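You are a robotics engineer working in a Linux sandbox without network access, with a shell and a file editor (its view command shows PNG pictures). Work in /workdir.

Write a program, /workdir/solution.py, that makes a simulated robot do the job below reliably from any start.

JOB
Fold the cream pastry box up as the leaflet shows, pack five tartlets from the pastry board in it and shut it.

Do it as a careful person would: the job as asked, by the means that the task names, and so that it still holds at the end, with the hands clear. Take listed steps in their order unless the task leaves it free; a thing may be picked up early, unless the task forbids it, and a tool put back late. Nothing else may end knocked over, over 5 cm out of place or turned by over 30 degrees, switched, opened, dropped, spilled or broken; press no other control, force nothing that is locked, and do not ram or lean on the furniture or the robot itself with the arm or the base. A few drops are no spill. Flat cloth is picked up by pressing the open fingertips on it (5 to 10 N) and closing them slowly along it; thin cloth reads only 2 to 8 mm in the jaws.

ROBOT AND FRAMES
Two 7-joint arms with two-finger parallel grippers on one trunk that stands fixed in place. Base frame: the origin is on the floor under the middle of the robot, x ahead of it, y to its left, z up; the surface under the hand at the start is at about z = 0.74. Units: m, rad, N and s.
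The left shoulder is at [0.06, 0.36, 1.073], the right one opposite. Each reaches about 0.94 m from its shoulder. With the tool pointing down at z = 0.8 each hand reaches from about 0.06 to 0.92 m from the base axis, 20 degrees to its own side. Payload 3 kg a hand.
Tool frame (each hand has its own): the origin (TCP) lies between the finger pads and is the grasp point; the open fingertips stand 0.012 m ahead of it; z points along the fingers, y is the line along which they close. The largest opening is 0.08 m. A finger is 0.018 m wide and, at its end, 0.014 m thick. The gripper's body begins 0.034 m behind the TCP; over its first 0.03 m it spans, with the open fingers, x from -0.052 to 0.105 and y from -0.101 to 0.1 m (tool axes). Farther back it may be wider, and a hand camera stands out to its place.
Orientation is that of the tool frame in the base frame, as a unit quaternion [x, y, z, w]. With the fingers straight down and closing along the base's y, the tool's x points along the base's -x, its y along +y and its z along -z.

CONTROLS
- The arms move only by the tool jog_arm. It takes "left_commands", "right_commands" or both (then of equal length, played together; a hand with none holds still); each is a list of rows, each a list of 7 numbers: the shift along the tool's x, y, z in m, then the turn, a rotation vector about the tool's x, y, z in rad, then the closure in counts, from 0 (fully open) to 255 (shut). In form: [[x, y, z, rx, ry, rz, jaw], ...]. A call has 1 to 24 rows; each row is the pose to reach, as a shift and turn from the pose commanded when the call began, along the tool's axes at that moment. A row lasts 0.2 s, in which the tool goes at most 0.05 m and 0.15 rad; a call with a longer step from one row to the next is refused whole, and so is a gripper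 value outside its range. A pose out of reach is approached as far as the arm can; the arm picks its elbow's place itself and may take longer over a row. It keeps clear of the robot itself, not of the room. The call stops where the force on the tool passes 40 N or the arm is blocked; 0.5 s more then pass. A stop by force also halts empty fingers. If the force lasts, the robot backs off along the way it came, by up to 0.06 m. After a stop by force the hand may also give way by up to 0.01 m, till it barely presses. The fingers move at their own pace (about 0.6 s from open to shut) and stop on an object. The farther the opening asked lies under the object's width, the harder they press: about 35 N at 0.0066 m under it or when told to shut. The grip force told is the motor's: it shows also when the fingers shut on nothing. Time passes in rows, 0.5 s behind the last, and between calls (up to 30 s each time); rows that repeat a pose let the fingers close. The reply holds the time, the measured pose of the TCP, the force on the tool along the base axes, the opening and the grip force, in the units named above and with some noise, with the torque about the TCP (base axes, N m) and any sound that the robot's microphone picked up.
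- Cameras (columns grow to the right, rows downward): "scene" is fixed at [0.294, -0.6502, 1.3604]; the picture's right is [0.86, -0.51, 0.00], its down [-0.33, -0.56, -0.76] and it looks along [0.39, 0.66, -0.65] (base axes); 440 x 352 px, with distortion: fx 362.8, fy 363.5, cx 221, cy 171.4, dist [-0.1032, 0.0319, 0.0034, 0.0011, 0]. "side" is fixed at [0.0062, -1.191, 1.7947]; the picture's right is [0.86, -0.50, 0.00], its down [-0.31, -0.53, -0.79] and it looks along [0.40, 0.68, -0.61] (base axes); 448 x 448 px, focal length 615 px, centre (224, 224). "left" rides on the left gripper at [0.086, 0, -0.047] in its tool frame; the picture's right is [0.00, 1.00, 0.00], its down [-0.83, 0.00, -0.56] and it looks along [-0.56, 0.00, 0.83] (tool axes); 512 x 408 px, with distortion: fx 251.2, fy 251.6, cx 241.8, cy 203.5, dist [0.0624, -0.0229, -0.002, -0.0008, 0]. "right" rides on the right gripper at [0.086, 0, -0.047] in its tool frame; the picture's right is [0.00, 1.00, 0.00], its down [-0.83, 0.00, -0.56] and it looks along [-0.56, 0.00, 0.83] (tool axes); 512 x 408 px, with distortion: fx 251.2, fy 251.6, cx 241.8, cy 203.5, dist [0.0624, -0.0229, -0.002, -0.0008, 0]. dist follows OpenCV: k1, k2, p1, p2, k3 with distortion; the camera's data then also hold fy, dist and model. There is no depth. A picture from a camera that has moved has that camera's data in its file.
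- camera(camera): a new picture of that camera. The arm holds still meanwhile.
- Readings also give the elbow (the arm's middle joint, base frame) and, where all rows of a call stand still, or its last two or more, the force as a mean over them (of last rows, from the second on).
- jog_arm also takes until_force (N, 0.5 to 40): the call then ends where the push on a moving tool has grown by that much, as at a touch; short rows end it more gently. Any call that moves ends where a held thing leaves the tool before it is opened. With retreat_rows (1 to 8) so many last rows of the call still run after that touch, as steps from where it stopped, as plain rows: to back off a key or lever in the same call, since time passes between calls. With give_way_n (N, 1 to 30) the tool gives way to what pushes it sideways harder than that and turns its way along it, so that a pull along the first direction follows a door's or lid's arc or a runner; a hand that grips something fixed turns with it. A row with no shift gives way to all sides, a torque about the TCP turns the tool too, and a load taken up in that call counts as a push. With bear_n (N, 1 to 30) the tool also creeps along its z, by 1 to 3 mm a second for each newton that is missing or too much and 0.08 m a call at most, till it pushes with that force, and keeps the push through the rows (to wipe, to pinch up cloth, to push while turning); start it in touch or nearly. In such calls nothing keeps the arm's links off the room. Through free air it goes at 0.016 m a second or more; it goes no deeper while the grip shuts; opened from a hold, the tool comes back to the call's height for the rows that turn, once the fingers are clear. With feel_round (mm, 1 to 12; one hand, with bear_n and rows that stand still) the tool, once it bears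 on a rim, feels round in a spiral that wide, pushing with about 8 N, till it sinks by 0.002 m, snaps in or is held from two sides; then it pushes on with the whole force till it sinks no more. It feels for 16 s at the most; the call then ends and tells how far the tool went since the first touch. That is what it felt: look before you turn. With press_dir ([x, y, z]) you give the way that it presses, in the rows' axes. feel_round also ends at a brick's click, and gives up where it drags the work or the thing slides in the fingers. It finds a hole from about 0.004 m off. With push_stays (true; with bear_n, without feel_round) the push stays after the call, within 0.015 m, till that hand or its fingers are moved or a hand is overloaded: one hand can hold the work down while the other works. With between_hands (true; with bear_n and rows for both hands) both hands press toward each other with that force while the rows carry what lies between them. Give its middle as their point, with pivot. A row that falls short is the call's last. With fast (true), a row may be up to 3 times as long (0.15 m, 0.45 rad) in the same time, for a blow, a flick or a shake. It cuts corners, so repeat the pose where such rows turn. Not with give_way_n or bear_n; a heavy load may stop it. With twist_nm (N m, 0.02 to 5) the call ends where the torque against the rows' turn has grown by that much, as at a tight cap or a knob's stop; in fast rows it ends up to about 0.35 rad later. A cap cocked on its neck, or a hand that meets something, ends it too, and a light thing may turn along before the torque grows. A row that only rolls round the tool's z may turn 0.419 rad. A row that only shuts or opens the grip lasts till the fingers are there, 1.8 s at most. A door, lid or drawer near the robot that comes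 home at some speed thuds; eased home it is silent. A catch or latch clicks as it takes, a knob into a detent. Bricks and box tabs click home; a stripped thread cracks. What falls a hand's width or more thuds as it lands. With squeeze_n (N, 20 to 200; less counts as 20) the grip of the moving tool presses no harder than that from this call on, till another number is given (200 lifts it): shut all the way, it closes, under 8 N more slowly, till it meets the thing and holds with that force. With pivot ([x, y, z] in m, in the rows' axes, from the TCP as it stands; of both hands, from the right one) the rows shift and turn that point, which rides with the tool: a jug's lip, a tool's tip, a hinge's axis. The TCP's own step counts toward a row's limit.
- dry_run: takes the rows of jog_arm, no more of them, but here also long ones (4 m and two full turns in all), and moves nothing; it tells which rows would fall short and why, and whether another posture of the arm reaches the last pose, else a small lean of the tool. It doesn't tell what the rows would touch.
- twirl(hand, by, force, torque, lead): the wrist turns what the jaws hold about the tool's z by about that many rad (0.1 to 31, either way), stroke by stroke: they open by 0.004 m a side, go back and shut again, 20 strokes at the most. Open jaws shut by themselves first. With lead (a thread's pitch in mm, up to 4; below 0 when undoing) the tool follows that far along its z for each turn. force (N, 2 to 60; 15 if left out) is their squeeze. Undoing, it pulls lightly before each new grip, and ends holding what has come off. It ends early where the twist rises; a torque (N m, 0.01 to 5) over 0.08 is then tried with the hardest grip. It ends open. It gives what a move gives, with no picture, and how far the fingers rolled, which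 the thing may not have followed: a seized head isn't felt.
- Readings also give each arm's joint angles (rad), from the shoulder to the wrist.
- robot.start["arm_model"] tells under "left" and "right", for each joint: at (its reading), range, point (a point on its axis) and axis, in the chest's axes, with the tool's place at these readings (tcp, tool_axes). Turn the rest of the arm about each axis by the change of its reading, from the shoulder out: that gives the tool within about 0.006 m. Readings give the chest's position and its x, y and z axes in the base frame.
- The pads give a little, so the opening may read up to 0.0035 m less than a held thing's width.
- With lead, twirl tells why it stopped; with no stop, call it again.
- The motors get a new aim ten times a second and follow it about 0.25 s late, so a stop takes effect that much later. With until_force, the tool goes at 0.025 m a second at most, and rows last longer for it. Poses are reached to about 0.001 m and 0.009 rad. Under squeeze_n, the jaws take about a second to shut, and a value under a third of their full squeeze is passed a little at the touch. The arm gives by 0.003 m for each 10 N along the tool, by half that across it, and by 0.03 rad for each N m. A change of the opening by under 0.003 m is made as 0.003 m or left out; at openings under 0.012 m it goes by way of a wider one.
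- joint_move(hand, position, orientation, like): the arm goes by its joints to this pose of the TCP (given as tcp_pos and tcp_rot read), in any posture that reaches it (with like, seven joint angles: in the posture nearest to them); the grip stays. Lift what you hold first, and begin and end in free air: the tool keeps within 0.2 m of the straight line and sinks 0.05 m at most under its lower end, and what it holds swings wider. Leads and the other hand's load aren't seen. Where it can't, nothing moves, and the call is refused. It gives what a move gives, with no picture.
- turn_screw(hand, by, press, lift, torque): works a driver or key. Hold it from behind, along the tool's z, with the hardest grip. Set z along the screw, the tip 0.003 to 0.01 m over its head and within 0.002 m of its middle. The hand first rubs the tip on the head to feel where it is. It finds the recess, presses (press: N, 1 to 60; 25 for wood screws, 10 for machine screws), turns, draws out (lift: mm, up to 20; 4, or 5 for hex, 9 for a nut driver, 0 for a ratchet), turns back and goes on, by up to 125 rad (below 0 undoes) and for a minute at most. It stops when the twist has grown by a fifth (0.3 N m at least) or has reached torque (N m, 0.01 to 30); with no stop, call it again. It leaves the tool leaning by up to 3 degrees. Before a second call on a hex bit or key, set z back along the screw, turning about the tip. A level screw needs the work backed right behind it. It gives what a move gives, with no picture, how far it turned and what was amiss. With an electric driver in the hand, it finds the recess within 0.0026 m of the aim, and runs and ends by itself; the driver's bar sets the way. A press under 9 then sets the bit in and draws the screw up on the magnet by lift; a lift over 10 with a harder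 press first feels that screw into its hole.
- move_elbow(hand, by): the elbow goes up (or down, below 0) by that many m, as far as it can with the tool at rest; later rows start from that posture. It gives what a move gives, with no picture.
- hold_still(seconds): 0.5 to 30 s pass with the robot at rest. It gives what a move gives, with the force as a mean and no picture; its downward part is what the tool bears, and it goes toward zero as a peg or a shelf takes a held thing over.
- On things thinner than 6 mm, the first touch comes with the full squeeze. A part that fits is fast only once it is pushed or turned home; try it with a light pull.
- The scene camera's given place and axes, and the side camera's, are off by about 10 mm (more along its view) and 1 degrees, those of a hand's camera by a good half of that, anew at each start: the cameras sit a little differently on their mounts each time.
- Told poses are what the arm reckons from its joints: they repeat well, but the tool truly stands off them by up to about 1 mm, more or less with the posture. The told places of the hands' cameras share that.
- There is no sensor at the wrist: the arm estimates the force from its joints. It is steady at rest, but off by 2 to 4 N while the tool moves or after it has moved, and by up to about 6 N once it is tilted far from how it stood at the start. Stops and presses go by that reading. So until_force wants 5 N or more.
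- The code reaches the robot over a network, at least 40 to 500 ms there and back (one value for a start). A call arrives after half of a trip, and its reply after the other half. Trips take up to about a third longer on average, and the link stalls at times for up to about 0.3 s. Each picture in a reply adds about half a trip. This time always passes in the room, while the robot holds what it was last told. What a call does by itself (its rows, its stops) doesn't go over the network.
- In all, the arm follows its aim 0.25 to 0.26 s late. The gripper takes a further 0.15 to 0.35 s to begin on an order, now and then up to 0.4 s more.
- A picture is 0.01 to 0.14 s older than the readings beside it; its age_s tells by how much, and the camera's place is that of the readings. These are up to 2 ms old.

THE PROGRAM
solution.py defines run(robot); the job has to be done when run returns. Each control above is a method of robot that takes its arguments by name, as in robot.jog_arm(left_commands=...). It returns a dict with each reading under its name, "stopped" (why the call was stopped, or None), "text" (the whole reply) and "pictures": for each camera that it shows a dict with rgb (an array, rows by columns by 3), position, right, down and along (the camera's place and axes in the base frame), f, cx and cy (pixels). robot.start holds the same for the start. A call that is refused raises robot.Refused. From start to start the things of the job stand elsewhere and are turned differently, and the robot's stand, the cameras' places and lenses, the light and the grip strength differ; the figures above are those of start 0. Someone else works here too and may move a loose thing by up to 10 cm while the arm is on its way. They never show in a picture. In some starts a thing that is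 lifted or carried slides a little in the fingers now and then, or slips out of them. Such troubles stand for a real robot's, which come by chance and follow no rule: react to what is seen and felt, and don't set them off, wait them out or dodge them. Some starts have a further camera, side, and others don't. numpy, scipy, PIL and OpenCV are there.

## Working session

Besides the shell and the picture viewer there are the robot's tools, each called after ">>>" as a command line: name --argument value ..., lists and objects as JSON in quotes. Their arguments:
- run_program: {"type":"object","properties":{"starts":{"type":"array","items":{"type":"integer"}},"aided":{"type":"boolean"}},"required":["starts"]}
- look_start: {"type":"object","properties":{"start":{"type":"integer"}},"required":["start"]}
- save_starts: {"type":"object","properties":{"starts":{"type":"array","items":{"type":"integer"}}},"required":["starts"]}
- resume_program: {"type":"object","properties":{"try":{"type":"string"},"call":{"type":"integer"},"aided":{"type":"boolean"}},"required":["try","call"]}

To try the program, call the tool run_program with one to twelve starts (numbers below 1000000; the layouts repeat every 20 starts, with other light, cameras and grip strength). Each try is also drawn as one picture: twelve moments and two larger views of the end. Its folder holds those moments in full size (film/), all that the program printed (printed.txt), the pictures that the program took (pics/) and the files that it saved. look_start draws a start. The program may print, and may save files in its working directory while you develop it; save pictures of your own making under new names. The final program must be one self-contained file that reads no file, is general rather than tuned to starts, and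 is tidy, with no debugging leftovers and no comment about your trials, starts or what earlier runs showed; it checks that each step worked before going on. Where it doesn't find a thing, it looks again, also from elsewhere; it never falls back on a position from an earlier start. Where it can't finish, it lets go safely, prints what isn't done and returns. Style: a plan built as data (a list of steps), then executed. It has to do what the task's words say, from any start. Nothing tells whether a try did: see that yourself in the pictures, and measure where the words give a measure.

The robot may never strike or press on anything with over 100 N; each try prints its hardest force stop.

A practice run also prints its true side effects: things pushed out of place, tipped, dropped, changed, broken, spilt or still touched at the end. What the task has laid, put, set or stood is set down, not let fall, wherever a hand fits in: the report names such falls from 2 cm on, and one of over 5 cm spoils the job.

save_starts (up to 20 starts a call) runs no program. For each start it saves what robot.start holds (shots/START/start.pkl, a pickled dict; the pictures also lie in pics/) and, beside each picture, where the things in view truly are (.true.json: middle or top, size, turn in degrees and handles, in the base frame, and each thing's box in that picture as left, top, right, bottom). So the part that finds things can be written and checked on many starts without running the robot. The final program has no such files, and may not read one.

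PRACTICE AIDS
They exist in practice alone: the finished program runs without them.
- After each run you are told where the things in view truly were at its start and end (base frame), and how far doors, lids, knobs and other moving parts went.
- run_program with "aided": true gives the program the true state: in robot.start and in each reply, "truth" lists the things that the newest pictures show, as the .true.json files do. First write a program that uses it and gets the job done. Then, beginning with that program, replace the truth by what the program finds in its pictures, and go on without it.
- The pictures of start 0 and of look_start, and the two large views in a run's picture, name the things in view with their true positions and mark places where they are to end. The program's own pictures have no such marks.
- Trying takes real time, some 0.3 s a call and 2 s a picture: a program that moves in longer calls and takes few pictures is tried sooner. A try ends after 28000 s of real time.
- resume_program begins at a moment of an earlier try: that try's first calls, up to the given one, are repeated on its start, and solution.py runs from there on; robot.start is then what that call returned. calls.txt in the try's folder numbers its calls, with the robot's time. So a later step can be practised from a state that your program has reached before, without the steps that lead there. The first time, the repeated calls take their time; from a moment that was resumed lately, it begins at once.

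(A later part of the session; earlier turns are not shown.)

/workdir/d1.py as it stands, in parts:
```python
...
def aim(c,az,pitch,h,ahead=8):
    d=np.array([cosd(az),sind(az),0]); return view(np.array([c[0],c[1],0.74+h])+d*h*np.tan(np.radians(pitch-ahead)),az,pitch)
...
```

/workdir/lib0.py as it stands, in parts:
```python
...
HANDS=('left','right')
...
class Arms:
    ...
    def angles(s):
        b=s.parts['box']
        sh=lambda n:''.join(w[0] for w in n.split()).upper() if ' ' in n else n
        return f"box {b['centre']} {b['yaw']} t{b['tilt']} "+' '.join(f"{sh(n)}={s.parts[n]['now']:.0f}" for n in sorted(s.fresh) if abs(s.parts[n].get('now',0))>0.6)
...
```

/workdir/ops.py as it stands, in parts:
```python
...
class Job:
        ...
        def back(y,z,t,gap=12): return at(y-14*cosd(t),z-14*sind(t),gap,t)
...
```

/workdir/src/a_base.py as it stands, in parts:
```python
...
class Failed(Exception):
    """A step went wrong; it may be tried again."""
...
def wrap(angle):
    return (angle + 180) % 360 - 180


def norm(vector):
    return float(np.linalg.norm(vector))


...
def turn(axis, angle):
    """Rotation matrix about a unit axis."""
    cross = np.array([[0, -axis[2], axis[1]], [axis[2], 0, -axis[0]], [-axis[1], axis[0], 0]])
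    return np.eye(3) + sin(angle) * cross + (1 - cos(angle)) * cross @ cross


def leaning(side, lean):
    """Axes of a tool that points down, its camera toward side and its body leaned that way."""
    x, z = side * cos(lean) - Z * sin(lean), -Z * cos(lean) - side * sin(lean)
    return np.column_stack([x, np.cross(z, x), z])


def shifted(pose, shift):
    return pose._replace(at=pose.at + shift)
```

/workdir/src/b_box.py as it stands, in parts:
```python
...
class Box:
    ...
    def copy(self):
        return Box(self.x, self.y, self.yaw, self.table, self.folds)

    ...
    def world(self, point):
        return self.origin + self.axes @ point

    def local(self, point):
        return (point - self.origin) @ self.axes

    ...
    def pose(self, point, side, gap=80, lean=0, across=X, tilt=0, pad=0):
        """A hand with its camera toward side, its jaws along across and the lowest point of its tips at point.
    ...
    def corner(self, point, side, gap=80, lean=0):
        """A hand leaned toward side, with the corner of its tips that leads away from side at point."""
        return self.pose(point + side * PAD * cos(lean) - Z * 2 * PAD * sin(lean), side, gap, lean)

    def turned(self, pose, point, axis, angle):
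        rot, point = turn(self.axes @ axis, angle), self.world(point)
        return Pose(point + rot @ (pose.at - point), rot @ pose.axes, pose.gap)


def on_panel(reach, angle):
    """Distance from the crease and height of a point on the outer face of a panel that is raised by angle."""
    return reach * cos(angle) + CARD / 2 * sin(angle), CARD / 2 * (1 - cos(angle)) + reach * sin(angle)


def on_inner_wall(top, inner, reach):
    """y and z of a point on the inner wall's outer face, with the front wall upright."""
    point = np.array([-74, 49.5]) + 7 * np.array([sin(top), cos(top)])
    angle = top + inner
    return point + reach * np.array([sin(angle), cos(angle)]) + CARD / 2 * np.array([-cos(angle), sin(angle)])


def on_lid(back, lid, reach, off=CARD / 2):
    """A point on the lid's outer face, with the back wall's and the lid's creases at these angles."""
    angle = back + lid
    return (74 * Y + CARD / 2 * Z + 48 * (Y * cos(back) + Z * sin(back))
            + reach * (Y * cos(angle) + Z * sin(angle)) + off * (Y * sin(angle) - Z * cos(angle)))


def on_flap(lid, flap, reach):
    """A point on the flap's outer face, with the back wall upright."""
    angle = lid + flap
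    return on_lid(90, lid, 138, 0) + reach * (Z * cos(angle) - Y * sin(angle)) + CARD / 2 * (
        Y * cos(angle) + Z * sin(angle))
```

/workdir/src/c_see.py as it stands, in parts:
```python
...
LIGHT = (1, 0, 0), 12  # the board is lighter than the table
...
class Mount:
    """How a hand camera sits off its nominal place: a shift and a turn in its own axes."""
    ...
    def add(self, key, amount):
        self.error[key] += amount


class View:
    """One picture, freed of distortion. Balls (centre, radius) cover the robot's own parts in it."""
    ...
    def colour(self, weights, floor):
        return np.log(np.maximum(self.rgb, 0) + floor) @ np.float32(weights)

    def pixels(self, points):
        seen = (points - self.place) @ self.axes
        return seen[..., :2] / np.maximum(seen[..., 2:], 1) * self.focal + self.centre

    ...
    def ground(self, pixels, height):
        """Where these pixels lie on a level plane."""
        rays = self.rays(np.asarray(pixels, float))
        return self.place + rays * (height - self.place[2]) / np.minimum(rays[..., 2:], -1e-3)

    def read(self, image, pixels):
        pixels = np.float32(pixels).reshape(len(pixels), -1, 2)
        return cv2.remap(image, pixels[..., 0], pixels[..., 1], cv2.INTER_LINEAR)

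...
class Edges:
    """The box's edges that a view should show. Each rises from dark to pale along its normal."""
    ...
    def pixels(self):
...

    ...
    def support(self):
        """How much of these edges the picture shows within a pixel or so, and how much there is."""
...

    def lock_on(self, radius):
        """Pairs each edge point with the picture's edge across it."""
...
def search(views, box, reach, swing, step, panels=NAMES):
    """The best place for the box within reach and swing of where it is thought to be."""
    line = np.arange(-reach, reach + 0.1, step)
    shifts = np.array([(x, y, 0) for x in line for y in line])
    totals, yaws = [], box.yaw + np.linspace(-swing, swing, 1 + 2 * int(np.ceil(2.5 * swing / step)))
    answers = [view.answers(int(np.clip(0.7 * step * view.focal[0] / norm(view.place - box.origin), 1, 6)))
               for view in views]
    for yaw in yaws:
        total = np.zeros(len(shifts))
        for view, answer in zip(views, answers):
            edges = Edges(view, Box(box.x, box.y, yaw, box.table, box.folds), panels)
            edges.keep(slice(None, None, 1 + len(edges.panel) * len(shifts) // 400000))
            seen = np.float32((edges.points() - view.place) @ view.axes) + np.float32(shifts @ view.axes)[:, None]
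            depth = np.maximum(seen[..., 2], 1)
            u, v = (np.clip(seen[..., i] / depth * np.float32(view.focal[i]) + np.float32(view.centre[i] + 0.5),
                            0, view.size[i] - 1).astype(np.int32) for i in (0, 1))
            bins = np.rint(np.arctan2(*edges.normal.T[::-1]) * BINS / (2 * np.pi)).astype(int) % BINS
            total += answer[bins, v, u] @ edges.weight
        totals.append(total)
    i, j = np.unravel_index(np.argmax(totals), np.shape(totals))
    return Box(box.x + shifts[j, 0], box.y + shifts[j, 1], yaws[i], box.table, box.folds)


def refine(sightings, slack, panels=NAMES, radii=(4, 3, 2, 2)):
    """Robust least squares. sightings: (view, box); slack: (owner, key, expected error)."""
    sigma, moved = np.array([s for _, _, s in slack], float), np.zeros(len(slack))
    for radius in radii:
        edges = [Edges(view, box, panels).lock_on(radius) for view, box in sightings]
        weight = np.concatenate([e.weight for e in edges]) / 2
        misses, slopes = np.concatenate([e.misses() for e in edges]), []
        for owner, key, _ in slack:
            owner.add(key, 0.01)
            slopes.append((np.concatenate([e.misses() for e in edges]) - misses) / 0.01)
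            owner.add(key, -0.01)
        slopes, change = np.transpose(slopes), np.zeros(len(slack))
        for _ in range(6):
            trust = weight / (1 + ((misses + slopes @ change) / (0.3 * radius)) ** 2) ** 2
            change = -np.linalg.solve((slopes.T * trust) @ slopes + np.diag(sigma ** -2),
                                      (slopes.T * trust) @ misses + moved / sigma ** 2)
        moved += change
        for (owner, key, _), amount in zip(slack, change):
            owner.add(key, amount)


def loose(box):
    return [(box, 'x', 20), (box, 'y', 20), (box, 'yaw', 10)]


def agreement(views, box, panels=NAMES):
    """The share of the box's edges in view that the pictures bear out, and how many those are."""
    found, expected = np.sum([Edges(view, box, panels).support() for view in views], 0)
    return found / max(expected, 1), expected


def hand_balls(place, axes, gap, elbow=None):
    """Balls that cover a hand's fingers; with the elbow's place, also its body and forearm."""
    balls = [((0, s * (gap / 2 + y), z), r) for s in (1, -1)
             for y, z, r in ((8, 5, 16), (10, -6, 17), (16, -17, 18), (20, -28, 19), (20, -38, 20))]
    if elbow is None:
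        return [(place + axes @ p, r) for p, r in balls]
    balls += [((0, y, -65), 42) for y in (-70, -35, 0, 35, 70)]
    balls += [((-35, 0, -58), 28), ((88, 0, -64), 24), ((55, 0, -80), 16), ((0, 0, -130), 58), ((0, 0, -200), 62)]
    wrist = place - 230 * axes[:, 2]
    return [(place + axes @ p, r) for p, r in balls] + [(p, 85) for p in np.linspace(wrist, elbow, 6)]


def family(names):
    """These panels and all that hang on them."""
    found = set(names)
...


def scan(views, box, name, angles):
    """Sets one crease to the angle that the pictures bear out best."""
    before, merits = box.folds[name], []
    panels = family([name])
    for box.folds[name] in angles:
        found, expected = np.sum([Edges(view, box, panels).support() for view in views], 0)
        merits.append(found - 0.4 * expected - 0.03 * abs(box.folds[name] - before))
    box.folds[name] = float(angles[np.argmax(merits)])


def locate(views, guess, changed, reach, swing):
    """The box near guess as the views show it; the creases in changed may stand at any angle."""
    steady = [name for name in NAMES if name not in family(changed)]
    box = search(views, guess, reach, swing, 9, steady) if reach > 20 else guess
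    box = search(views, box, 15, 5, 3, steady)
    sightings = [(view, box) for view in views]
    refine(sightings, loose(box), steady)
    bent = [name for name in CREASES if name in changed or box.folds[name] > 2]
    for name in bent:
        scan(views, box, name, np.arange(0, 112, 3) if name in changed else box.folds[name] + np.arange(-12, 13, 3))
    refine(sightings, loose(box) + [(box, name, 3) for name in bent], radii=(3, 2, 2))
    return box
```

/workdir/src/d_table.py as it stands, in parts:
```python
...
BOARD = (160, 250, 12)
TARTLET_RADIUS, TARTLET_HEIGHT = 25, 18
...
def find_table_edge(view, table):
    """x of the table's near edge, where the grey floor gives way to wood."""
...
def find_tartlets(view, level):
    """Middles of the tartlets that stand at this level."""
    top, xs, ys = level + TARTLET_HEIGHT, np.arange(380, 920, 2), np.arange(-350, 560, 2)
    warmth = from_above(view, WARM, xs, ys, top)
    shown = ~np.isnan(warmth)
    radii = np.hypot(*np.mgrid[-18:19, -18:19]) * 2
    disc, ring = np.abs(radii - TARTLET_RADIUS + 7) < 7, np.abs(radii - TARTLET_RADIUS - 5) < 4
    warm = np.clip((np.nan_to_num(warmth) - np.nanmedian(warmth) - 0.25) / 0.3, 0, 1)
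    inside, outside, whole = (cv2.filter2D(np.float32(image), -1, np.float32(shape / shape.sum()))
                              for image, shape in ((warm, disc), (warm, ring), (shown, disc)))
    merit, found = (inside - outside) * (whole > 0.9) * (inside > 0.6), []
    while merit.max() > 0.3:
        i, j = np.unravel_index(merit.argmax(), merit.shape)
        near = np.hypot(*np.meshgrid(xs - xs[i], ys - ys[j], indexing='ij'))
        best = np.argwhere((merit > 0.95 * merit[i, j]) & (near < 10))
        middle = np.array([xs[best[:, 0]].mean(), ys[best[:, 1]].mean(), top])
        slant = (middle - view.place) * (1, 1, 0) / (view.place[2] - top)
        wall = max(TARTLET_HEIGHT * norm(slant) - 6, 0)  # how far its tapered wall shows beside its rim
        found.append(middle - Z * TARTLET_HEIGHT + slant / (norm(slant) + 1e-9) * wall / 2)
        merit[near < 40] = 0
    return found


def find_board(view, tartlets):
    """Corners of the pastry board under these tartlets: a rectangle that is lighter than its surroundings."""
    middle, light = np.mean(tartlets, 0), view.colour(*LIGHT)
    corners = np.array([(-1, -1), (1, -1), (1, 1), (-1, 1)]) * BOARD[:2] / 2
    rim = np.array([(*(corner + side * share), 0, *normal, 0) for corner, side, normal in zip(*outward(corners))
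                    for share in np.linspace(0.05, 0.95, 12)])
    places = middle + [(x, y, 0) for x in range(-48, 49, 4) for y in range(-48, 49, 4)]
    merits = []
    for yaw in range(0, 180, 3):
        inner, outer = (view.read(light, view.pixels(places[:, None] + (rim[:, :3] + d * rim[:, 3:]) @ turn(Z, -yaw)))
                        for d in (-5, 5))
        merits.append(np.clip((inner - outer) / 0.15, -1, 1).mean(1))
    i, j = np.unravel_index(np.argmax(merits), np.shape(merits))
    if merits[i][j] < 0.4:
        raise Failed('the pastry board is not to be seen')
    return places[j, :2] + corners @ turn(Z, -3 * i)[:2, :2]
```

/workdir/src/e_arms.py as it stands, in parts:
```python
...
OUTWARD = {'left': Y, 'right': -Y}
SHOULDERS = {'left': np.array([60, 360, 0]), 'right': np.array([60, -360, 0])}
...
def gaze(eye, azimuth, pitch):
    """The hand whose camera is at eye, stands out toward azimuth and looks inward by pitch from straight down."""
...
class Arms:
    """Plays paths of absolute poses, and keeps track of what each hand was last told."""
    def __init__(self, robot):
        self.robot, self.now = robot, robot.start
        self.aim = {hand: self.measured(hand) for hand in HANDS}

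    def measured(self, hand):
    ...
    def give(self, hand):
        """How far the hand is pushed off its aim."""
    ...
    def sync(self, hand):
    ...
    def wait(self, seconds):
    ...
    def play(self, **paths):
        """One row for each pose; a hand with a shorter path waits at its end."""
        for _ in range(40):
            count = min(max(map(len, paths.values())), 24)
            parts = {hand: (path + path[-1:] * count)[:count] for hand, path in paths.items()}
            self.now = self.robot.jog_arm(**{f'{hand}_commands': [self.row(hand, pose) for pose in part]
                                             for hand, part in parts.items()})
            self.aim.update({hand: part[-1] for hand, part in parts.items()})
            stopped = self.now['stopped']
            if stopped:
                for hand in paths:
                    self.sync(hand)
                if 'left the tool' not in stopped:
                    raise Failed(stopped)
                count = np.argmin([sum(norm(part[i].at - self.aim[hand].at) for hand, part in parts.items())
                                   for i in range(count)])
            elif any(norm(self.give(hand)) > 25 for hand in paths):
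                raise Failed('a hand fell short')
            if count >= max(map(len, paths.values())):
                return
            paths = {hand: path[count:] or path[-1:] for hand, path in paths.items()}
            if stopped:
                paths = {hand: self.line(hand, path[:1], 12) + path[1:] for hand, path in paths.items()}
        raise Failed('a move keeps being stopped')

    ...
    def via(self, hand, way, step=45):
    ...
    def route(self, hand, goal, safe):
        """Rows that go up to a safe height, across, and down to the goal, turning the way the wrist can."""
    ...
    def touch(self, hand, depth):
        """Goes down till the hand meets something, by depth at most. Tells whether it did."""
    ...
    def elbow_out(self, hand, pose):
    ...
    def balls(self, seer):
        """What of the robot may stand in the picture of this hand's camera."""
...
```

```bash
cd /workdir; python3 - <<'EOF'
p='src/e_arms.py'; s=open(p).read()
s=s.replace("""            stopped = self.now['stopped']
""","""            self.clicks += self.now['text'].count('click')
            stopped = self.now['stopped'] or ('out of reach' in self.now['text'] and 'a pose is out of reach')
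""").replace("""            elif any(norm(self.give(hand)) > 25 for hand in paths):
                raise Failed('a hand fell short')
""","").replace("""        self.robot, self.now = robot, robot.start
""","""        self.robot, self.now, self.clicks = robot, robot.start, 0
""")
open(p,'w').write(s)
p='src/c_see.py'; s=open(p).read()
a=s.index("def refine("); b=s.index("def loose(")
s=s[:a]+'''def solve(edges, slack, scale):
    """One round of robust least squares. slack lists what may move: (owner, key, expected error)."""
    weight = np.concatenate([e.weight for e in edges]) / 2
    misses, slopes = np.concatenate([e.misses() for e in edges]), []
    for owner, key, _ in slack:
        owner.add(key, 0.01)
        slopes.append((np.concatenate([e.misses() for e in edges]) - misses) / 0.01)
        owner.add(key, -0.01)
    slopes, change = np.transpose(slopes), np.zeros(len(slack))
    for _ in range(6):
        trusted = slopes.T * weight / (1 + ((misses + slopes @ change) / scale) ** 2) ** 2
        change = -np.linalg.solve(trusted @ slopes + np.diag([error ** -2.0 for _, _, error in slack]),
                                  trusted @ misses)
    for (owner, key, _), amount in zip(slack, change):
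        owner.add(key, amount)


def refine(views, box, slack, panels=NAMES, radii=(4, 3, 2, 2)):
    for radius in radii:
        solve([Edges(view, box, panels).lock_on(radius) for view in views], slack, 0.3 * radius)


'''+s[b:]
a=s.index("def agreement("); b=s.index("def hand_balls(")
s=s[:a]+'''def support(views, box, panels=NAMES):
    """How much of the box's edges the pictures bear out, and how much of them is in view."""
    return np.sum([Edges(view, box, panels).support() for view in views], 0)


def merit(views, box, panels=NAMES):
    return support(views, box, panels) @ (1, -0.4)


'''+s[b:]
a=s.index("def scan(")
s=s[:a]+'''def scan(views, box, name, angles):
    """Sets one crease to the angle that the pictures bear out best."""
    before, panels, merits = box.folds[name], family([name]), []
    for angle in angles:
        box.folds[name] = angle
        merits.append(merit(views, box, panels) - 0.03 * abs(angle - before))
    box.folds[name] = float(angles[np.argmax(merits)])


def locate(views, guess, changed=(), reach=110, swing=25):
    """The box as the views show it, near guess; the creases in changed may stand at any angle."""
    steady = [name for name in NAMES if name not in family(changed)]
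    boxes = [search(views, box, 15, 5, 3, steady) for box in (guess, search(views, guess, reach, swing, 9, steady))]
    for box in boxes:
        refine(views, box, loose(box), steady)
    box = max(boxes, key=lambda box: merit(views, box, steady))
    bent = [name for name in CREASES if name in changed or box.folds[name] > 2]
    for name in bent:
        scan(views, box, name, np.arange(0, 112, 3) if name in changed else box.folds[name] + np.arange(-12, 13, 3))
    refine(views, box, loose(box) + [(box, name, 2) for name in bent], radii=(3, 2, 2))
    return box


def shown(views, box):
    found, expected = support(views, box)
    return found > 0.45 * expected and found > 40


def adjust_mounts(views, box):
    """Fits the cameras' mounts to several views of the flat blank. Tells whether all of them then agree."""
    edges = [Edges(view, locate([view], box, reach=27, swing=5)).lock_on(3) for view in views]
    slack = loose(box) + [(mount, i, 3 if i < 3 else 0.3) for mount in {view.mount for view in views} for i in range(6)]
    for sighting in edges:
        sighting.box = box
    for scale in (50, 10):
        solve(edges, slack, scale)
    refine(views, box, slack)
    return all(np.median(np.abs(Edges(view, box).lock_on(4).misses())) < 0.8 and shown([view], box) for view in views)
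'''
open(p,'w').write(s)
p='src/d_table.py'; s=open(p).read()
s=s.replace("merit, found =","fit, found =").replace("while merit.max()","while fit.max()").replace("(merit.argmax(), merit.shape)","(fit.argmax(), fit.shape)").replace("(merit > 0.95 * merit[i, j])","(fit > 0.95 * fit[i, j])").replace("merit[near < 40]","fit[near < 40]")
s=s.replace("shown = ~np.isnan(warmth)\n    ","").replace("(shown, disc)","(~np.isnan(warmth), disc)")
s=s.replace('''def find_board(view, tartlets):
    """Corners of the pastry board under these tartlets: a rectangle that is lighter than its surroundings."""
    middle, light = np.mean(tartlets, 0), view.colour(*LIGHT)''','''def find_board(view, middle, reach):
    """Corners of the pastry board: a rectangle near middle that is lighter than its surroundings."""
    light, line = view.colour(*LIGHT), range(-reach, reach + 1, 5)''').replace("for x in range(-48, 49, 4) for y in range(-48, 49, 4)","for x in line for y in line")
s=s.replace("return places[j, :2] + corners @ turn(Z, -3 * i)[:2, :2]","return places[j] + corners @ turn(Z, -3 * i)[:2]")
open(p,'w').write(s)
EOF
cat > src/f_job.py <<'EOF'


# ---------------------------------------------------------------------------
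# The job
# ---------------------------------------------------------------------------

SIGN = {'near': 1, 'far': -1, 'back': 1, 'front': -1}
CAMERA_SIDE = {'left': -Y, 'right': Y}  # in the box's frame: the left hand works from the front, the right from behind
SPOTS = [(42, 40, X), (-42, 40, X), (42, -33, X), (-42, -33, X), (0, 3, Y)]  # in the box: x, y, line of the jaws


class Job:
    """What the robot knows of the scene, and the actions that the plan is made of."""

    def __init__(self, robot):
        self.robot, self.arms = robot, Arms(robot)
        self.mounts = {hand: Mount() for hand in HANDS}
        self.box = Box(640, -150, 180, 740)
        self.overview, self.edge, self.board = {}, None, None
        self.packed, self.carried = [], None
        self.attempt = 0

    # ----- looking and holding -----

    def move(self, **goals):
        self.arms.play(**{hand: self.arms.route(hand, goal, self.box.table + 120) for hand, goal in goals.items()})

    def parked(self, hand):
        place = (600, 200, 210) if hand == 'left' else (620, -420, 180)
        return Pose(place + Z * self.box.table, leaning(OUTWARD[hand], 0), 80)

    def watching(self, hand):
        """Where a hand's camera overlooks the box."""
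        y = -110 if hand == 'left' else 215 if self.box.folds['front wall'] > 70 else 100
        return self.box.pose((0, y, 165), CAMERA_SIDE[hand])

    def picture(self, hand):
        return View(self.robot.camera(camera=hand)['pictures'][hand], self.mounts[hand], self.arms.balls(hand))

    def look(self, hands, changed=()):
        """Finds the box with these hands' cameras: from where they are, else from higher up and farther out."""
        for swing in (25, 90, 180):
            views = [self.picture(hand) for hand in hands]
            box = locate(views, self.box, changed, 110 + swing // 2, swing)
            if shown(views, box):
                self.box = box
                return views
            self.move(**{hand: shifted(self.arms.aim[hand], 50 * Z + 20 * OUTWARD[hand]) for hand in hands})
        raise Failed('the box is not to be seen')

    def inspect(self, changed=()):
        self.move(**{hand: self.watching(hand) for hand in HANDS})
        self.look(HANDS, changed)

    def hold(self, hand, point, lean, press):
        """Pins the card to the table with both open fingertips, aiming press below its face."""
        side = CAMERA_SIDE[hand]
        self.move(**{hand: self.box.pose((*point, 9), side, lean=lean)})
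        self.arms.via(hand, [self.box.pose((*point, CARD - press), side, lean=lean)], 3)

    def lift(self, hand):
        self.arms.via(hand, [shifted(self.arms.aim[hand], 22 * Z)], 8)

    def let_go(self):
        """After a mishap: the hands open, unless one carries a tartlet, and draw back along their fingers."""
        self.arms.wait(1)
        for distance in (0, 30, 40):
            paths = {}
            for hand in HANDS:
                self.arms.sync(hand)
                at, axes, gap = self.arms.aim[hand]
                away = -distance * axes[:, 2] * (at[2] < self.box.table + 250)
                paths[hand] = self.arms.line(hand, [Pose(at + away, axes, max(gap, 24))] * 3, 8)
            try:
                self.arms.play(**paths)
            except Failed:
                self.arms.wait(1)
        for hand in HANDS:
            self.arms.sync(hand)

    # ----- getting ready -----

    def survey(self):
        """Finds the blank, the table's edge and the pastry board from high above."""
        right, left = ((-180, 200), (-320, 100), (-80, 330))[self.attempt % 3]
        self.move(right=gaze((460, right, 1190), 180, 22), left=gaze((480, left, 1170), 180, 24))
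        self.overview = {hand: self.picture(hand) for hand in HANDS}
        self.box = locate([self.overview['right']], Box(640, right, 180, self.box.table), reach=240, swing=180)
        if not shown([self.overview['right']], self.box):
            raise Failed('the blank is not to be seen')
        self.measure_room()
        for hand in HANDS:
            self.arms.elbow_out(hand, self.parked(hand))

    def measure_room(self):
        self.edge = find_table_edge(self.overview['right'], self.box.table)
        tartlets = find_tartlets(self.overview['left'], self.box.table + BOARD[2])
        if len(tartlets) < 3:
            raise Failed('the tartlets are not to be seen')
        self.board = find_board(self.overview['left'], np.mean(tartlets, 0), 50)

    def place_before_board(self, x, y, outline):
        """The place at x, or farther right than y if the board would reach into outline: (half width, front)."""
        rim = np.concatenate([np.linspace(a, b, 20) for a, b in zip(self.board, np.roll(self.board, 1, 0))])
        limits = [point[1] - front for point in rim for width, front in outline if abs(point[0] - x) < width]
        return np.array([x, min([y, *limits]), self.box.table])

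    def over_blank(self):
        self.move(right=self.box.pose((0, 110, 230), Y))
        self.look(['right'])

    def feel_table(self):
        """Measures the table's height by touching the blank."""
        self.over_blank()
        self.move(right=self.box.pose((0, 20, 25), Y))
        if not self.arms.touch('right', 45):
            raise Failed('no table is felt')
        self.arms.via('right', [shifted(self.arms.aim['right'], -2 * Z)])
        self.box.table = self.arms.measured('right').at[2] - TIP - CARD
        self.lift('right')

    def lay_square(self):
        """Slides the blank till its front faces the board and its near side overhangs the table's edge."""
        x = np.clip(530, self.edge + 88, self.edge + 120)
        goal = self.place_before_board(x, -175, ((120, 208), (170, 165)))
        for _ in range(14):
            self.over_blank()
            angle, way = wrap(180 - self.box.yaw), goal - self.box.origin
            if abs(angle) > 15:
                way[0] = max(way[0], min(self.edge + 170 - self.box.x, 0))
            if norm(way) > (9 if abs(angle) < 3 else 35):
                self.drag(way * min(1, 160 / norm(way)))
            elif abs(angle) >= 3:
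                self.swing(np.clip(angle, -32, 32))
            else:
                return
        raise Failed('the blank does not follow')

    def drag(self, way):
        self.hold('right', (-0.12 * way @ self.box.axes)[:2], 20, 4)
        self.arms.via('right', [shifted(self.arms.aim['right'], way / 0.85)], 6)
        self.lift('right')
        self.box.add('x', way[0])
        self.box.add('y', way[1])

    def swing(self, angle):
        """Turns the blank by pushing a wing's edge sideways; beyond the table the finger reaches lower."""
        box, out, pivot = self.box, X * np.sign(angle), np.array([0, -40, 0])

        def at(reach, height, angle=0):
            point = out * reach + 215 * Y
            beyond = self.edge - box.world(pivot + turn(Z, angle) @ (point - pivot))[0]
            height -= np.interp(beyond, (22, 32), (0, 6))
            return box.turned(box.pose(point + height * Z, Y, 80, 4, out, -2.5, 1), pivot, Z, angle)

        self.move(right=at(148, 12))
        self.arms.via('right', [at(147, 1.3), at(132, 1.3)], 3)
        self.arms.play(right=[at(132, 1.3, a) for a in np.linspace(0, angle, int(abs(angle) / 2) + 2)])
        self.arms.via('right', [at(138, 1.3, angle), at(138, 25, angle)], 10)
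        box.x, box.y, _ = box.world(pivot - turn(Z, angle) @ pivot)
        box.add('yaw', angle)

    def calibrate(self):
        """Learns how the hand cameras really sit, from views of the blank all round."""
        self.over_blank()
        sights = {'right': (((0, -150, 300), 270, 28), ((110, -60, 320), 345, 28), ((-90, -40, 320), 180, 24)),
                  'left': (((110, 190, 300), 45, 36), ((0, 200, 270), 90, 34), ((-110, 130, 320), 150, 32))}
        views = []
        for hand, eyes in sights.items():
            for eye, azimuth, pitch in eyes:
                self.move(**{hand: gaze(self.box.origin + eye, azimuth, pitch)})
                views.append(self.picture(hand))
            self.move(**{hand: self.parked(hand)})
            self.arms.elbow_out(hand, self.parked(hand))
        if not adjust_mounts(views, self.box):
            for mount in self.mounts.values():
                mount.error[:] = 0
            raise Failed('the views of the blank disagree')
        self.measure_room()

    # ----- sides and ears -----

    def seat(self, at, out, reach, height, give):
        """Sets the right pad against a cut edge till the arm gives by so much. Returns its depth and idle error."""
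        idle = self.arms.give('right') @ self.box.axes
        height, depth = height - idle[2], give + 1
        self.arms.via('right', [at(reach + 6, max(height, 0) + 3), at(reach + 5, height),
                                at(reach - depth, height - 1)], 3)
        for _ in range(3):
            missing = give - (self.arms.give('right') @ self.box.axes - idle) @ out
            if abs(missing) < 0.7:
                break
            depth += 1.4 * missing
            self.arms.via('right', [at(reach - depth, height - 1)], 3)
        return depth, idle

    def on_side(self, out, y, lean, tilt=-2.5):
        """Poses of the right hand's outer pad, by distance from a side's crease and height."""
        box = self.box
        return lambda reach, height: box.pose(out * (96.5 + reach) + y * Y + height * Z, Y, 80, lean, out, tilt, 1)

    def pin_for_side(self, out):
        """The left hand pins the base and is braced against the push from out."""
        self.hold('left', (0, -40), 22, 12)
        self.arms.via('left', [shifted(self.arms.aim['left'], self.box.axes @ out * 7)], 4)
        self.look(['right'])

    def crack(self, out, give=4.3, top=25):
        """Lifts a side that lies flat on the table by the friction of a pad on its cut edge."""
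        at = self.on_side(out, 22, 3)
        self.move(right=at(56, 8))
        depth, idle = self.seat(at, out, 48, (-1.2, -2, 0.8)[self.attempt % 3], give)
        self.arms.via('right', [at(48 * cos(a) - depth - min(1, a / 10), 48 * sin(a) - idle[2])
                                for a in np.linspace(0, top, 7)[1:]])
        held = (self.arms.give('right') @ self.box.axes - idle) @ out > 1.2
        if held:
            self.arms.wait(2)
        self.arms.via('right', [at(54, 48 * sin(top) - 8), at(56, 8)], 10)
        return held

    def raise_side(self, which):
        """Lifts a side by its cut edge, far enough for a finger to get behind it."""
        out, rest = X * SIGN[which], self.box.folds[f'{which} side']
        self.pin_for_side(out)
        overhangs = self.box.world(out * 144.5)[0] < self.edge - 9 and rest < 5
        at = self.on_side(out, 22, 10, -12 if overhangs else -2.5)
        if overhangs or rest >= 5:
            self.move(right=at(56, 8))
        elif self.crack(out):
            rest = 8
            self.arms.via('right', [at(56, 8)])
        else:
            raise Failed('the pad slid off the edge')
        height = -6 if overhangs else max(2.5, 48 * sin(rest) - 7)
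        depth, idle = self.seat(at, out, 48 * cos(rest), height, 4)
        self.arms.via('right', [at(48 * cos(a) - depth * np.clip((60 - a) / 35, 0.25, 1),
                                   height + 48 * (sin(a) - sin(rest)) - idle[2]) for a in np.linspace(rest, 72, 9)[1:]])
        self.arms.wait(3)
        away = shifted(self.arms.aim['right'], self.box.axes @ out * 30)
        self.arms.via('right', [away, shifted(away, 30 * Z), self.watching('right')], 20)
        self.lift('left')

    def fold_side(self, which, end=139):
        """Folds a side well past upright, since it springs back."""
        out = X * SIGN[which]
        self.hold('left', (0, -108), 20, 10)
        self.look(['right'])
        at, start = self.on_side(out, -20, 20), min(self.box.folds[f'{which} side'] - 3, 60)
        arc = [at(48 * cos(a) + 1.5 - max(0, 60 - a) / 10, 48 * sin(a) - 9) if a <= 90 else at(*on_panel(39, a))
               for a in np.linspace(start, end, int((end - start) / 6))]
        self.move(right=at(52, 48 * sin(start) + 4))
        self.arms.via('right', [at(51, 48 * sin(start) - 11)] + arc, 8)
        self.arms.wait(6)
        self.arms.via('right', [at(39 * cos(end) + 8, 39 * sin(end) + 10), at(4, 50), at(22, 62)], 12)
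        self.move(right=self.watching('right'))
        self.lift('left')

    def fold_ear(self, which, end_of_box, end):
        """The outer finger sweeps an ear round; then the jaws press it toward its side wall."""
        hand, holder = ('right', 'left') if end_of_box == 'back' else HANDS
        out, side = X * SIGN[which], Y * SIGN[end_of_box]
        lean = 8 if (hand, which) == ('left', 'far') else 0
        self.hold(holder, *(((0, -108), 20, 10) if holder == 'left' else ((0, 110), 15, 7)))
        self.look([hand])
        box = self.box

        def at(x, y, gap=60, pad=1, height=18):
            return box.pose(out * x + side * y + Z * height, side, gap, lean, out, 0, pad)

        def face(angle, reach):
            return np.array([98 - reach * sin(angle) + 1.5 * cos(angle), 79.7 + reach * cos(angle) + 1.5 * sin(angle)])

        def sweep(angle):
            return at(*face(angle, 42 + angle / 15)) if angle <= 90 else at(*face(angle, 34) - (14, 0))

        def press(angle, room):
            x, y = face(angle, np.interp(angle, (90, 135), (32, 41))) + (min(1.5, room / 4 - 1.5), 0)
            return at(x, y, 98 - x + room, -1)

        end += 2 * self.attempt
        self.move(**{hand: at(114, 121.7, height=40)})
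        self.arms.via(hand, [at(114, 121.7)] + [sweep(a) for a in (*range(0, 121, 15), 132)], 9)
        self.arms.wait(1.5)
        self.arms.via(hand, [at(52, 85), at(45, 112), at(66, 122, 54, -1), at(66, 100, 54, -1)], 25)
        self.arms.via(hand, [press(*v) for v in ((90, 22), (105, 20), (120, 17), (135, 12), (145, 6), (end, 0),
                                                 (end, 0))], 9)
        self.arms.wait(6)
        self.arms.via(hand, [press(*v) for v in ((145, 8), (130, 14), (110, 20), (90, 22), (78, 22))]
                      + [shifted(press(78, 22), 55 * Z)], 15)
        self.move(**{hand: self.watching(hand)})
        self.lift(holder)

    # ----- the double front wall -----

    def fold_front(self):
        """The right hand holds the far side; the left raises the front wall and rolls the inner wall over it."""
        held, start = self.box.copy(), np.clip(self.box.folds['far side'], 70, 90)

        def grip(angle, up=0, gap=0, reach=27):
            point = (up ** 2 / 386 - 96.5 - reach * cos(angle), 45, 1.5 + reach * sin(angle) + up)
            return held.pose(point, Y, gap, 20, -X, angle - 90)

        self.move(right=grip(start, 0, 44, 70))
        self.arms.via('right', [grip(start, 0, gap) for gap in (44, 30, 20, 12, 0, 0, 0)], 15)
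        self.raise_front(grip, start)
        shift = min(70, -110 - held.y)
        held.add('y', shift)
        self.box.add('y', shift)
        self.arms.play(right=self.arms.line('right', [grip(74)], 12),
                       left=self.arms.line('left', [self.box.pose((0, -150, 150), -Y)], 20))
        self.look(['left'], ['front wall'])
        if self.box.folds['front wall'] < 25:
            raise Failed('the front wall stayed down')
        self.roll_inner_wall(grip)
        self.arms.via('right', [grip(90, 0, 30)] * 3 + [grip(90, 0, 30, 80)], 20)

    def raise_front(self, grip, start):
        """Tips the box sideways to get the left fingers under the front flap, which they then swing up."""
        def at(y, z):
            return self.box.corner((-62, y, z), -Y, 12, 22)

        self.arms.play(right=[grip(start + (90 - start) * k, 50 * k) for k in np.arange(1, 7) / 6],
                       left=self.arms.route('left', at(-188, 60), self.box.table + 120))
        self.arms.via('left', [at(-186, 26), at(-170.5, 26)], 10)
        shares = np.arange(1, 9) / 8
        self.arms.play(right=[grip(90 - 16 * k, 50 * (1 - k)) for k in shares],
                       left=[at(-170.5 + 13 * k ** 1.6, 26 + 4 * k) for k in shares])
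        self.arms.via('left', [at(-74 - (89 - a / 18) * cos(a) - 1.5 * sin(a), 1.5 + (89 - a / 18) * sin(a))
                               for a in (24, 28, 32, 36, 42, 48, 56, 64, 72, 80, 86)], 12)
        self.arms.wait(3)
        self.arms.via('left', [at(-125, 72), at(-170, 72), at(-175, 110)], 12)

    def roll_inner_wall(self, grip):
        """The left hand's inner finger rolls the flap over the ears; then its jaws squeeze the double wall."""
        def at(y, z, gap, tilt=0):
            return self.box.pose((53, y, z), X, gap, 0, Y, tilt, 1)

        def behind(y, z, tilt, gap=12):
            return at(y - 14 * cos(tilt), z - 14 * sin(tilt), gap, tilt)

        self.move(left=behind(-168, 48, 22))
        self.arms.via('left', [behind(y, z, 22) for y, z in ((-155, 50), (-140, 62), (-125, 74), (-108, 84))], 8)
        self.arms.play(right=self.arms.line('right', [grip(90)], 10),
                       left=[behind(-108 + 3 * k, 84 + k, 22) for k in (1, 2, 3)])
        for top, tilt in ((0, 22), (20, 18), (40, 12), (60, 6), (80, 0)):
            self.arms.via('left', [behind(*on_inner_wall(top, 0, 36), tilt, 12 + max(0, top - 20) / 2)], 6)
        for inner in (10, 25, 40, 55):
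            y, z = on_inner_wall(90, inner, 36) - (6 if inner < 20 else 0, 0)
            self.arms.via('left', [at(y, z, y + 76.5)] * 2, 5)
        for point in ((-49, 12, 27), (-52, 8, 24), (-57, 8, 19), (-62, 9, 13), (-66, 10, 8), (-70.5, 10, 0),
                      (-70.5, 10, 0), (-66.5, 9, 8), (-65.5, 8, 10), (-64, 8, 13), (-56, 10, 29)):
            self.arms.via('left', [at(*point)] * 2, 4)
        self.arms.via('left', [at(-56, 80, 29)], 20)

    def press_tabs(self):
        """Presses on the wall's top till the tabs have clicked into their slots."""
        def at(height):
            return self.box.pose((0, -69, height), -Y)

        self.move(left=at(58))
        self.arms.via('left', [at(42 - self.attempt)], 2)
        self.arms.via('left', [at(60), at(100)], 10)
        if self.arms.clicks < 2 and self.attempt < 2:
            raise Failed('the tabs have not clicked')

    # ----- the lid -----

    def on_wall(self, gap=0, height=24):
        """The left hand astride the near side wall."""
        return self.box.pose((96.5, -33, height), -Y, gap, 30)

    def take_wall(self):
        self.move(left=self.on_wall(36, 72))
        self.arms.via('left', [self.on_wall(gap) for gap in (36, 20, 12, 0, 0, 0)], 15)
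        if not 0.8 < self.arms.measured('left').gap < 6:
            raise Failed('the side wall is not in the jaws')

    def leave_wall(self):
        away = [self.box.pose((96.5, y, z), -Y, 24, 30) for y, z in ((-52, 60), (-80, 70), (-160, 110))]
        self.arms.via('left', [self.on_wall(24, 22)] * 4 + away, 20)

    def carry_tray(self):
        """Moves the tray to where both hands reach its lid."""
        goal = self.place_before_board(max(590, self.edge + 88), -92, ((150, 105),))
        if norm(goal - self.box.origin) < 15 and abs(wrap(self.box.yaw - 180)) < 5:
            return
        self.take_wall()
        self.arms.via('left', [self.on_wall(0, 28)])
        self.box = Box(*goal[:2], 180, self.box.table, self.box.folds)
        self.arms.via('left', [self.on_wall(0, 28), self.on_wall()], 12)
        self.leave_wall()

    def behind_lid(self, point, lean=28, x=0):
        return self.box.corner(point + x * X, Y, 80, lean)

    def crease_lid(self):
        """Raises back wall and lid, creases both, and lays them back; the lid then floats above the table."""
        self.take_wall()
        tipped = [self.box.turned(self.on_wall(), -75.5 * Y, X, angle) for angle in range(10)]
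        inward, length = Y * sin(28) + Z * cos(28), 178
        under = on_lid(9, 0, length) - 24 * inward
        self.arms.play(left=tipped[1::2], right=self.arms.route(
            'right', self.behind_lid(under * Y + 35 * Y + 40 * Z), self.box.table + 120))
        self.arms.via('right', [self.behind_lid(under + 30 * Y), self.behind_lid(under)], 8)
        self.arms.play(left=tipped[8::-1] + [self.on_wall(0, 22), self.on_wall(0, 20)])
        up = ([on_lid(back, 0, length) - (24 - (back - 9) / 5) * inward for back in range(12, 63, 5)]
              + [on_lid(back, 0, length - 14) for back in range(66, 91, 6)]
              + [on_lid(90, lid, length - 14) for lid in np.linspace(8, 40 + 4 * self.attempt, 6)])
        self.arms.via('right', [self.behind_lid(point) for point in up], 20)
        self.arms.wait(2)

        def before(back, lid):
            return self.behind_lid(on_lid(back, lid, 160, -CARD / 2) - 2 * PAD * Y, 0)

        self.arms.via('right', [self.behind_lid(on_lid(*v, 164)) for v in ((90, 25), (75, 20), (55, 18), (40, 18))]
                      + [self.behind_lid(np.array(p), 0) for p in ((0, 225, 240), (0, 90, 255))] + [before(62, 22)], 35)
        self.arms.via('right', [before(*v) for v in ((52, 18), (42, 15), (32, 12), (22, 9), (12, 6), (4, 4), (0, 2),
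                                                     (0, 0.5))], 30)
        self.arms.wait(3)
        self.arms.via('right', [before(*v) for v in ((0, 6), (6, 14), (10, 24))], 30)
        self.leave_wall()

    def fold_on_lid(self, spot, start, way, arc, off, dwell):
        """The right hand gets under a panel of the floating lid, the left presses the lid flat, the right folds."""
        def holder(height):
            return self.box.pose((*spot, height), -Y, lean=22)

        self.move(left=holder(42), right=start)
        self.arms.via('right', way, 8)
        self.arms.via('left', [holder(height) for height in range(19, -3, -3)], 8)
        self.arms.via('right', arc, 8)
        self.arms.wait(dwell)
        self.arms.via('right', off, 12)
        self.arms.via('left', [holder(42)], 8)

    def fold_wing(self, which):
        out, end = X * SIGN[which], 162 + 2 * self.attempt

        def at(reach, height, tilt=0):
            return self.box.pose(out * (92 + reach) + 226 * Y + height * Z, Y, 80, 12, out, tilt, 1)

        def under(angle):
            tilt = 24 * np.clip((85 - angle) / 50, 0, 1)
            return at(40 * cos(angle) + 1.5 * sin(angle) - 8 * sin(tilt) - tilt / 10,
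                      1.5 + 40 * sin(angle) - 8 * cos(tilt), -tilt)

        self.fold_on_lid((-24 * SIGN[which], 156), at(58, 30, -24), [at(50, 8, -24), under(19)],
                         [under(a) for a in range(25, 91, 5)] + [at(*on_panel(31, a)) for a in np.linspace(98, end, 9)],
                         [at(31 * cos(end) + 8, 31 * sin(end) + 10), at(4, 42), at(22, 54)], 6)

    def fold_flap(self):
        """Creases the flap only so far that it stays springy: its spring is what holds the lid shut."""
        def at(reach, height):
            return self.box.corner((-20, 260 + reach, height), Y, 12, 24)

        def under(angle):
            if angle > 66:
                return at(*on_panel(31, angle))
            return at(40 * cos(angle) + 1.5 * sin(angle) - 4 - min(80 - angle, 45) / 12, 40 * sin(angle) - 7.5)

        self.fold_on_lid((20, 176), at(54, 50), [at(52, 13), under(30)],
                         [under(a) for a in np.linspace(36, 100 + 3 * self.attempt, 12)], [at(25, 35), at(35, 60)], 4)

    # ----- packing -----

    def tartlets(self, view):
        """Feet of the tartlets in this view: those in the box, in its frame, and the others."""
        inside, outside, table = [], [], self.box.table
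        for foot in find_tartlets(view, table + BOARD[2]):
            pixel = view.pixels(foot + Z * TARTLET_HEIGHT)
            on_floor, on_table = (view.ground(pixel, table + level + TARTLET_HEIGHT) - Z * TARTLET_HEIGHT
                                  for level in (CARD, 0))
            if np.all(np.abs(self.box.local(on_floor)[:2]) < (90, 66)):
                inside.append(self.box.local(on_floor) * (1, 1, 0))
            else:
                on_board = cv2.pointPolygonTest(np.float32(self.board[:, :2]), foot[:2].tolist(), False) > 0
                outside.append(foot if on_board else on_table)
        return inside, outside

    def count_packed(self):
        self.move(left=self.box.pose((0, 45, 175), -Y), right=self.box.pose((0, 300, 165), Y))
        self.packed = self.tartlets(self.look(['left'])[0])[0]

    def holds_tartlet(self):
        return self.arms.now['left_gripper_force'] > 0.8

    def pick_tartlet(self):
        """Takes the nearest tartlet by its rim, lightly. Returns how far the hand had to lean to reach it."""
        aside = ((0, 0), (-60, -90), (40, 70))[self.attempt % 3]
        self.move(left=gaze(self.board.mean(0) + (aside[0], 100 + aside[1], 370), 90, 20))
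        view = self.picture('left')
        self.board = find_board(view, self.board.mean(0), 110)
        target = SHOULDERS['left']
        for _ in range(4):
            near = min(self.tartlets(view)[1], key=lambda foot: norm(foot - target), default=None)
            if near is None:
                break
            steady, target = norm(near - target) < 15, near
            away = (target - SHOULDERS['left']) * (1, 1, 0)
            lean = np.clip((norm(away) - 780) / 3, 0, 30)
            axes = leaning(-away / norm(away), lean) if lean else leaning(Y, 0)
            grasp = Pose(target + Z * (17 + 5 * sin(lean)), axes, 66)
            if steady:
                self.arms.via('left', [shifted(grasp, 30 * Z)])
                self.arms.via('left', [grasp], 15)
                self.arms.via('left', [grasp._replace(gap=44)] * 5)
                self.carried = grasp._replace(gap=44)
                self.arms.via('left', [shifted(self.carried, 15 * Z)], 5)
                return
            self.move(left=shifted(grasp, -100 * axes[:, 2]))
            view = self.picture('left')
        raise Failed('no tartlet is to be seen')

    def free_spot(self):
        """Where the next tartlet goes, and how the jaws lie there."""
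        def room(spot):
            middle, jaws = np.array([*spot[:2], 0]), spot[2]
            return min([norm(middle + reach * jaws - other) - size for other in self.packed
                        for reach, size in ((0, 50), (33, 35), (-33, 35))], default=50)

        anywhere = ([(x, y, X) for x in range(-42, 43, 3) for y in range(-33, 41, 3)]
                    + [(x, y, Y) for x in range(-57, 58, 3) for y in range(-12, 22, 3)])
        return next((spot for spot in SPOTS if room(spot) > 2), None) or max(anywhere, key=room)

    def pack(self, count):
        """Brings the number of tartlets in the box up to count."""
        if self.attempt and not self.carried or count == 1:
            self.count_packed()
        if len(self.packed) >= count:
            return
        if not self.carried:
            self.pick_tartlet()
        x, y, jaws = self.free_spot()
        slant = norm(self.carried.axes[:2, 2])

        def at(height, gap=44):
            return self.box.pose((x, y, 9 + 12 * slant + height), np.cross(jaws, Z), gap, 0, jaws)

        if self.holds_tartlet():
            self.move(left=at(65), right=self.watching('right'))
            self.look(['right'])
        if not self.holds_tartlet():
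            self.carried = None
            raise Failed('the tartlet slipped from the fingers')
        self.arms.via('left', [at(65), at(10), at(3), at(0)], 12)
        self.carried = None
        self.arms.via('left', [at(0, 52)] * 4 + [at(20, 52), at(100, 52)], 25)
        self.count_packed()
        if len(self.packed) < count:
            raise Failed('the tartlet is not in the box')

    # ----- shutting -----

    def astride(self, lid, y=78, z=38):
        """The right hand with one fingertip behind the back wall and the other on the lid."""
        tilt = 90 - lid + np.degrees(np.arcsin(((49.5 - z) * sin(lid) + 1.5 + (74 - y) * cos(lid)) / 80))
        return self.box.pose((0, y, z), X, 80, 0, Y, -tilt, 1)

    def bring_lid_over(self):
        """The left hand steadies the box while the right brings the lid over till its wings are in."""
        def steady(height, y=0):
            return self.box.pose((0, y - 70.5 + PAD * cos(48), height), -Y, lean=48)

        def on_top(lid, reach):
            return self.behind_lid(on_lid(90, lid, reach) + Z * np.clip((lid - 62) / 3.6, 0, 7.8), 28, -18)

        bend = self.box.folds['lid']
        inward = Y * sin(32) + Z * cos(32)

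        def under(back, depth):
            return self.behind_lid(on_lid(back - 0.75 * bend, bend, 139.5) - depth * inward, 32, -18)

        self.move(left=steady(60), right=self.behind_lid(325 * Y + 60 * Z, 32, -18))
        self.arms.via('left', [steady(44)], 3)
        self.arms.via('right', [self.behind_lid(320 * Y + 16 * Z, 32, -18), under(9, 14)], 10)
        self.arms.via('right', [under(back, 16 - (back - 9) / 12) for back in range(13, 59, 5)]
                      + [self.behind_lid(on_lid(back - 0.75 * bend, bend, 124), 30, -18) for back in range(66, 91, 6)],
                      20)
        self.arms.via('right', [on_top(*v) for v in ((10, 118), (17, 115), (24, 114), (30, 114), (34, 116), (38, 117),
                                                     (42, 118))], 12)
        self.arms.via('left', [steady(54), steady(58, -20), steady(75, -80)], 12)
        self.arms.via('right', [on_top(*v) for v in ((46, 118), (50, 118), (56, 116), (61, 114), (64, 112))], 6)
        self.box.folds.update({'back wall': 90, 'lid': 63})

    def straddle_hinge(self):
        """The right hand turns on the lid till one finger holds it down and the other backs the box."""
        flat, middle = self.astride(63, *on_lid(90, 63, -14)[1:]), on_lid(90, 63, 26)
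        spin = [shifted(self.box.turned(flat, middle, Y * cos(63) + Z * sin(63), angle),
                        self.box.axes @ (on_lid(90, 63, 26 + 0.9 * angle) - middle - X * angle / 5))
                for angle in range(90, -1, -10)]
        self.arms.via('right', spin + [self.astride(63, 88), self.astride(63)], 12)
        self.arms.via('left', [self.box.pose((0, -170, 120), -Y, lean=15)])
        self.look(['left'])
        self.arms.via('right', [self.astride(63)], 4)

    def tuck_flap(self):
        """The left hand bends the flap in behind the front wall while the right lowers the lid."""
        def at(point):
            return self.box.corner(point + 18 * X, -Y, 80, 40)

        rest = on_flap(63, self.box.folds['flap'], 28)
        self.arms.via('left', [at(rest - 45 * Y + 10 * Z)], 20)
        self.arms.via('left', [at(rest - 10 * Y + 8 * Z)]
                      + [at(on_flap(63.5, angle - 63.5, 28) + 2 * Y) for angle in (118, 130, 142, 154, 160)], 9)
        for lid, y, z in ((66, -59.5, 79), (68, -59, 74), (70, -58.5, 69), (72, -58.5, 66), (74, -58.5, 65),
                          (76, -58.5, 65), (78, -59.5, 65)):
            self.arms.play(left=self.arms.line('left', [at(y * Y + z * Z)], 3),
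                           right=self.arms.line('right', [self.astride(lid)], 3))
        self.arms.via('left', [at(-75 * Y + 70 * Z), at(-120 * Y + 90 * Z)], 8)
        for lid in (81, 84, 87, 90, 92):
            self.arms.via('right', [self.astride(lid)], 4)
        self.arms.wait(6)
        self.arms.via('right', [self.astride(85), self.astride(70), self.astride(60, 90, 60),
                                self.box.pose((0, 130, 150), X, 80, 0, Y, -20, 1)], 10)
        self.arms.wait(4)

    def shut(self):
        self.bring_lid_over()
        self.straddle_hinge()
        self.tuck_flap()

    # ----- carrying out a step -----

    def carry_out(self, step):
        """Does a step and checks it, as often as it allows. Tells whether it is done."""
        for self.attempt in range(step.tries):
            try:
                if self.attempt and step.rests:
                    self.inspect(list(step.rests))
                step.action(self, *step.arguments)
                if not step.rests:
                    return True
                self.box.folds.update({name: sum(span) / 2 for name, span in step.rests.items()})
                self.inspect(list(step.rests))
                wrong = [f'the {name} rests at {self.box.folds[name]:.0f} degrees'
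                         for name, (low, high) in step.rests.items() if not low <= self.box.folds[name] <= high]
                if not wrong:
                    return True
                print(f'{step.name}: {", ".join(wrong)}')
            except (Failed, self.robot.Refused) as trouble:
                print(f'{step.name}: {trouble}')
                self.let_go()
        return False

    def stand_clear(self):
        """Sets down what the left hand still carries, and takes both hands away."""
        try:
            if self.carried:
                self.move(left=self.carried)
                self.arms.via('left', [self.carried._replace(gap=66)] * 4)
            self.move(**{hand: self.parked(hand) for hand in HANDS})
        except (Failed, self.robot.Refused) as trouble:
            print(f'standing clear: {trouble}')
            self.let_go()
EOF
cat > src/g_plan.py <<'EOF'


# rests: the angles between which these creases must rest once the hands are off.
Step = namedtuple('Step', 'name action arguments rests tries', defaults=((), {}, 4))
DOUBLE_WALL = {'front wall': (82, 98), 'wall top': (55, 115), 'inner wall': (65, 120)}

PLAN = [
    Step('find the blank and the pastry board', Job.survey),
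    Step('feel the height of the table', Job.feel_table),
    Step('lay the blank square', Job.lay_square),
    Step('calibrate the hand cameras', Job.calibrate),
    Step('set the blank in its place', Job.lay_square),
    *[Step(f'raise the {which} side', Job.raise_side, (which,), {f'{which} side': (20, 60)}, 7)
      for which in ('near', 'far')],
    *[Step(f'fold the {which} side up', Job.fold_side, (which,), {f'{which} side': (68, 92)})
      for which in ('far', 'near')],
    *[Step(f'fold the {which} {end} ear in', Job.fold_ear, (which, end, angle), {f'{which} {end} ear': (80, 100)})
      for end, angle in (('back', 154), ('front', 152)) for which in ('near', 'far')],
    Step('raise the front wall and roll the inner wall over', Job.fold_front, (), DOUBLE_WALL),
    Step('press the tabs into their slots', Job.press_tabs, (), DOUBLE_WALL),
    Step('move the tray', Job.carry_tray, (), {'front wall': (82, 98)}),
    Step('crease the back wall and the lid', Job.crease_lid, (), {'back wall': (2, 14), 'lid': (2, 14)}),
    *[Step(f'fold the {which} wing in', Job.fold_wing, (which,), {f'{which} wing': (82, 100)})
      for which in ('far', 'near')],
    Step('fold the flap in', Job.fold_flap, (), {'flap': (38, 68)}),
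    *[Step(f'pack tartlet {count}', Job.pack, (count,), tries=6) for count in range(1, 6)],
    Step('shut the lid', Job.shut, (), {'back wall': (82, 98), 'lid': (83, 97)}),
]


def run(robot):
    job = Job(robot)
    for index, step in enumerate(PLAN):
        if not job.carry_out(step):
            print('Not done:', '; '.join(step.name for step in PLAN[index:]))
            break
    else:
        print('Done: the box is folded, packed and shut.')
    job.stand_clear()
EOF
python3 - <<'EOF'
import json,glob
for st in (26,):
    pass
EOF
grep -h "hardest at" runs/*/log.txt runs/*/printed.txt 2>/dev/null | sed 's/.*hardest at//' | sort -n | uniq -c | tail -5
```

```text
      6  40 N
```

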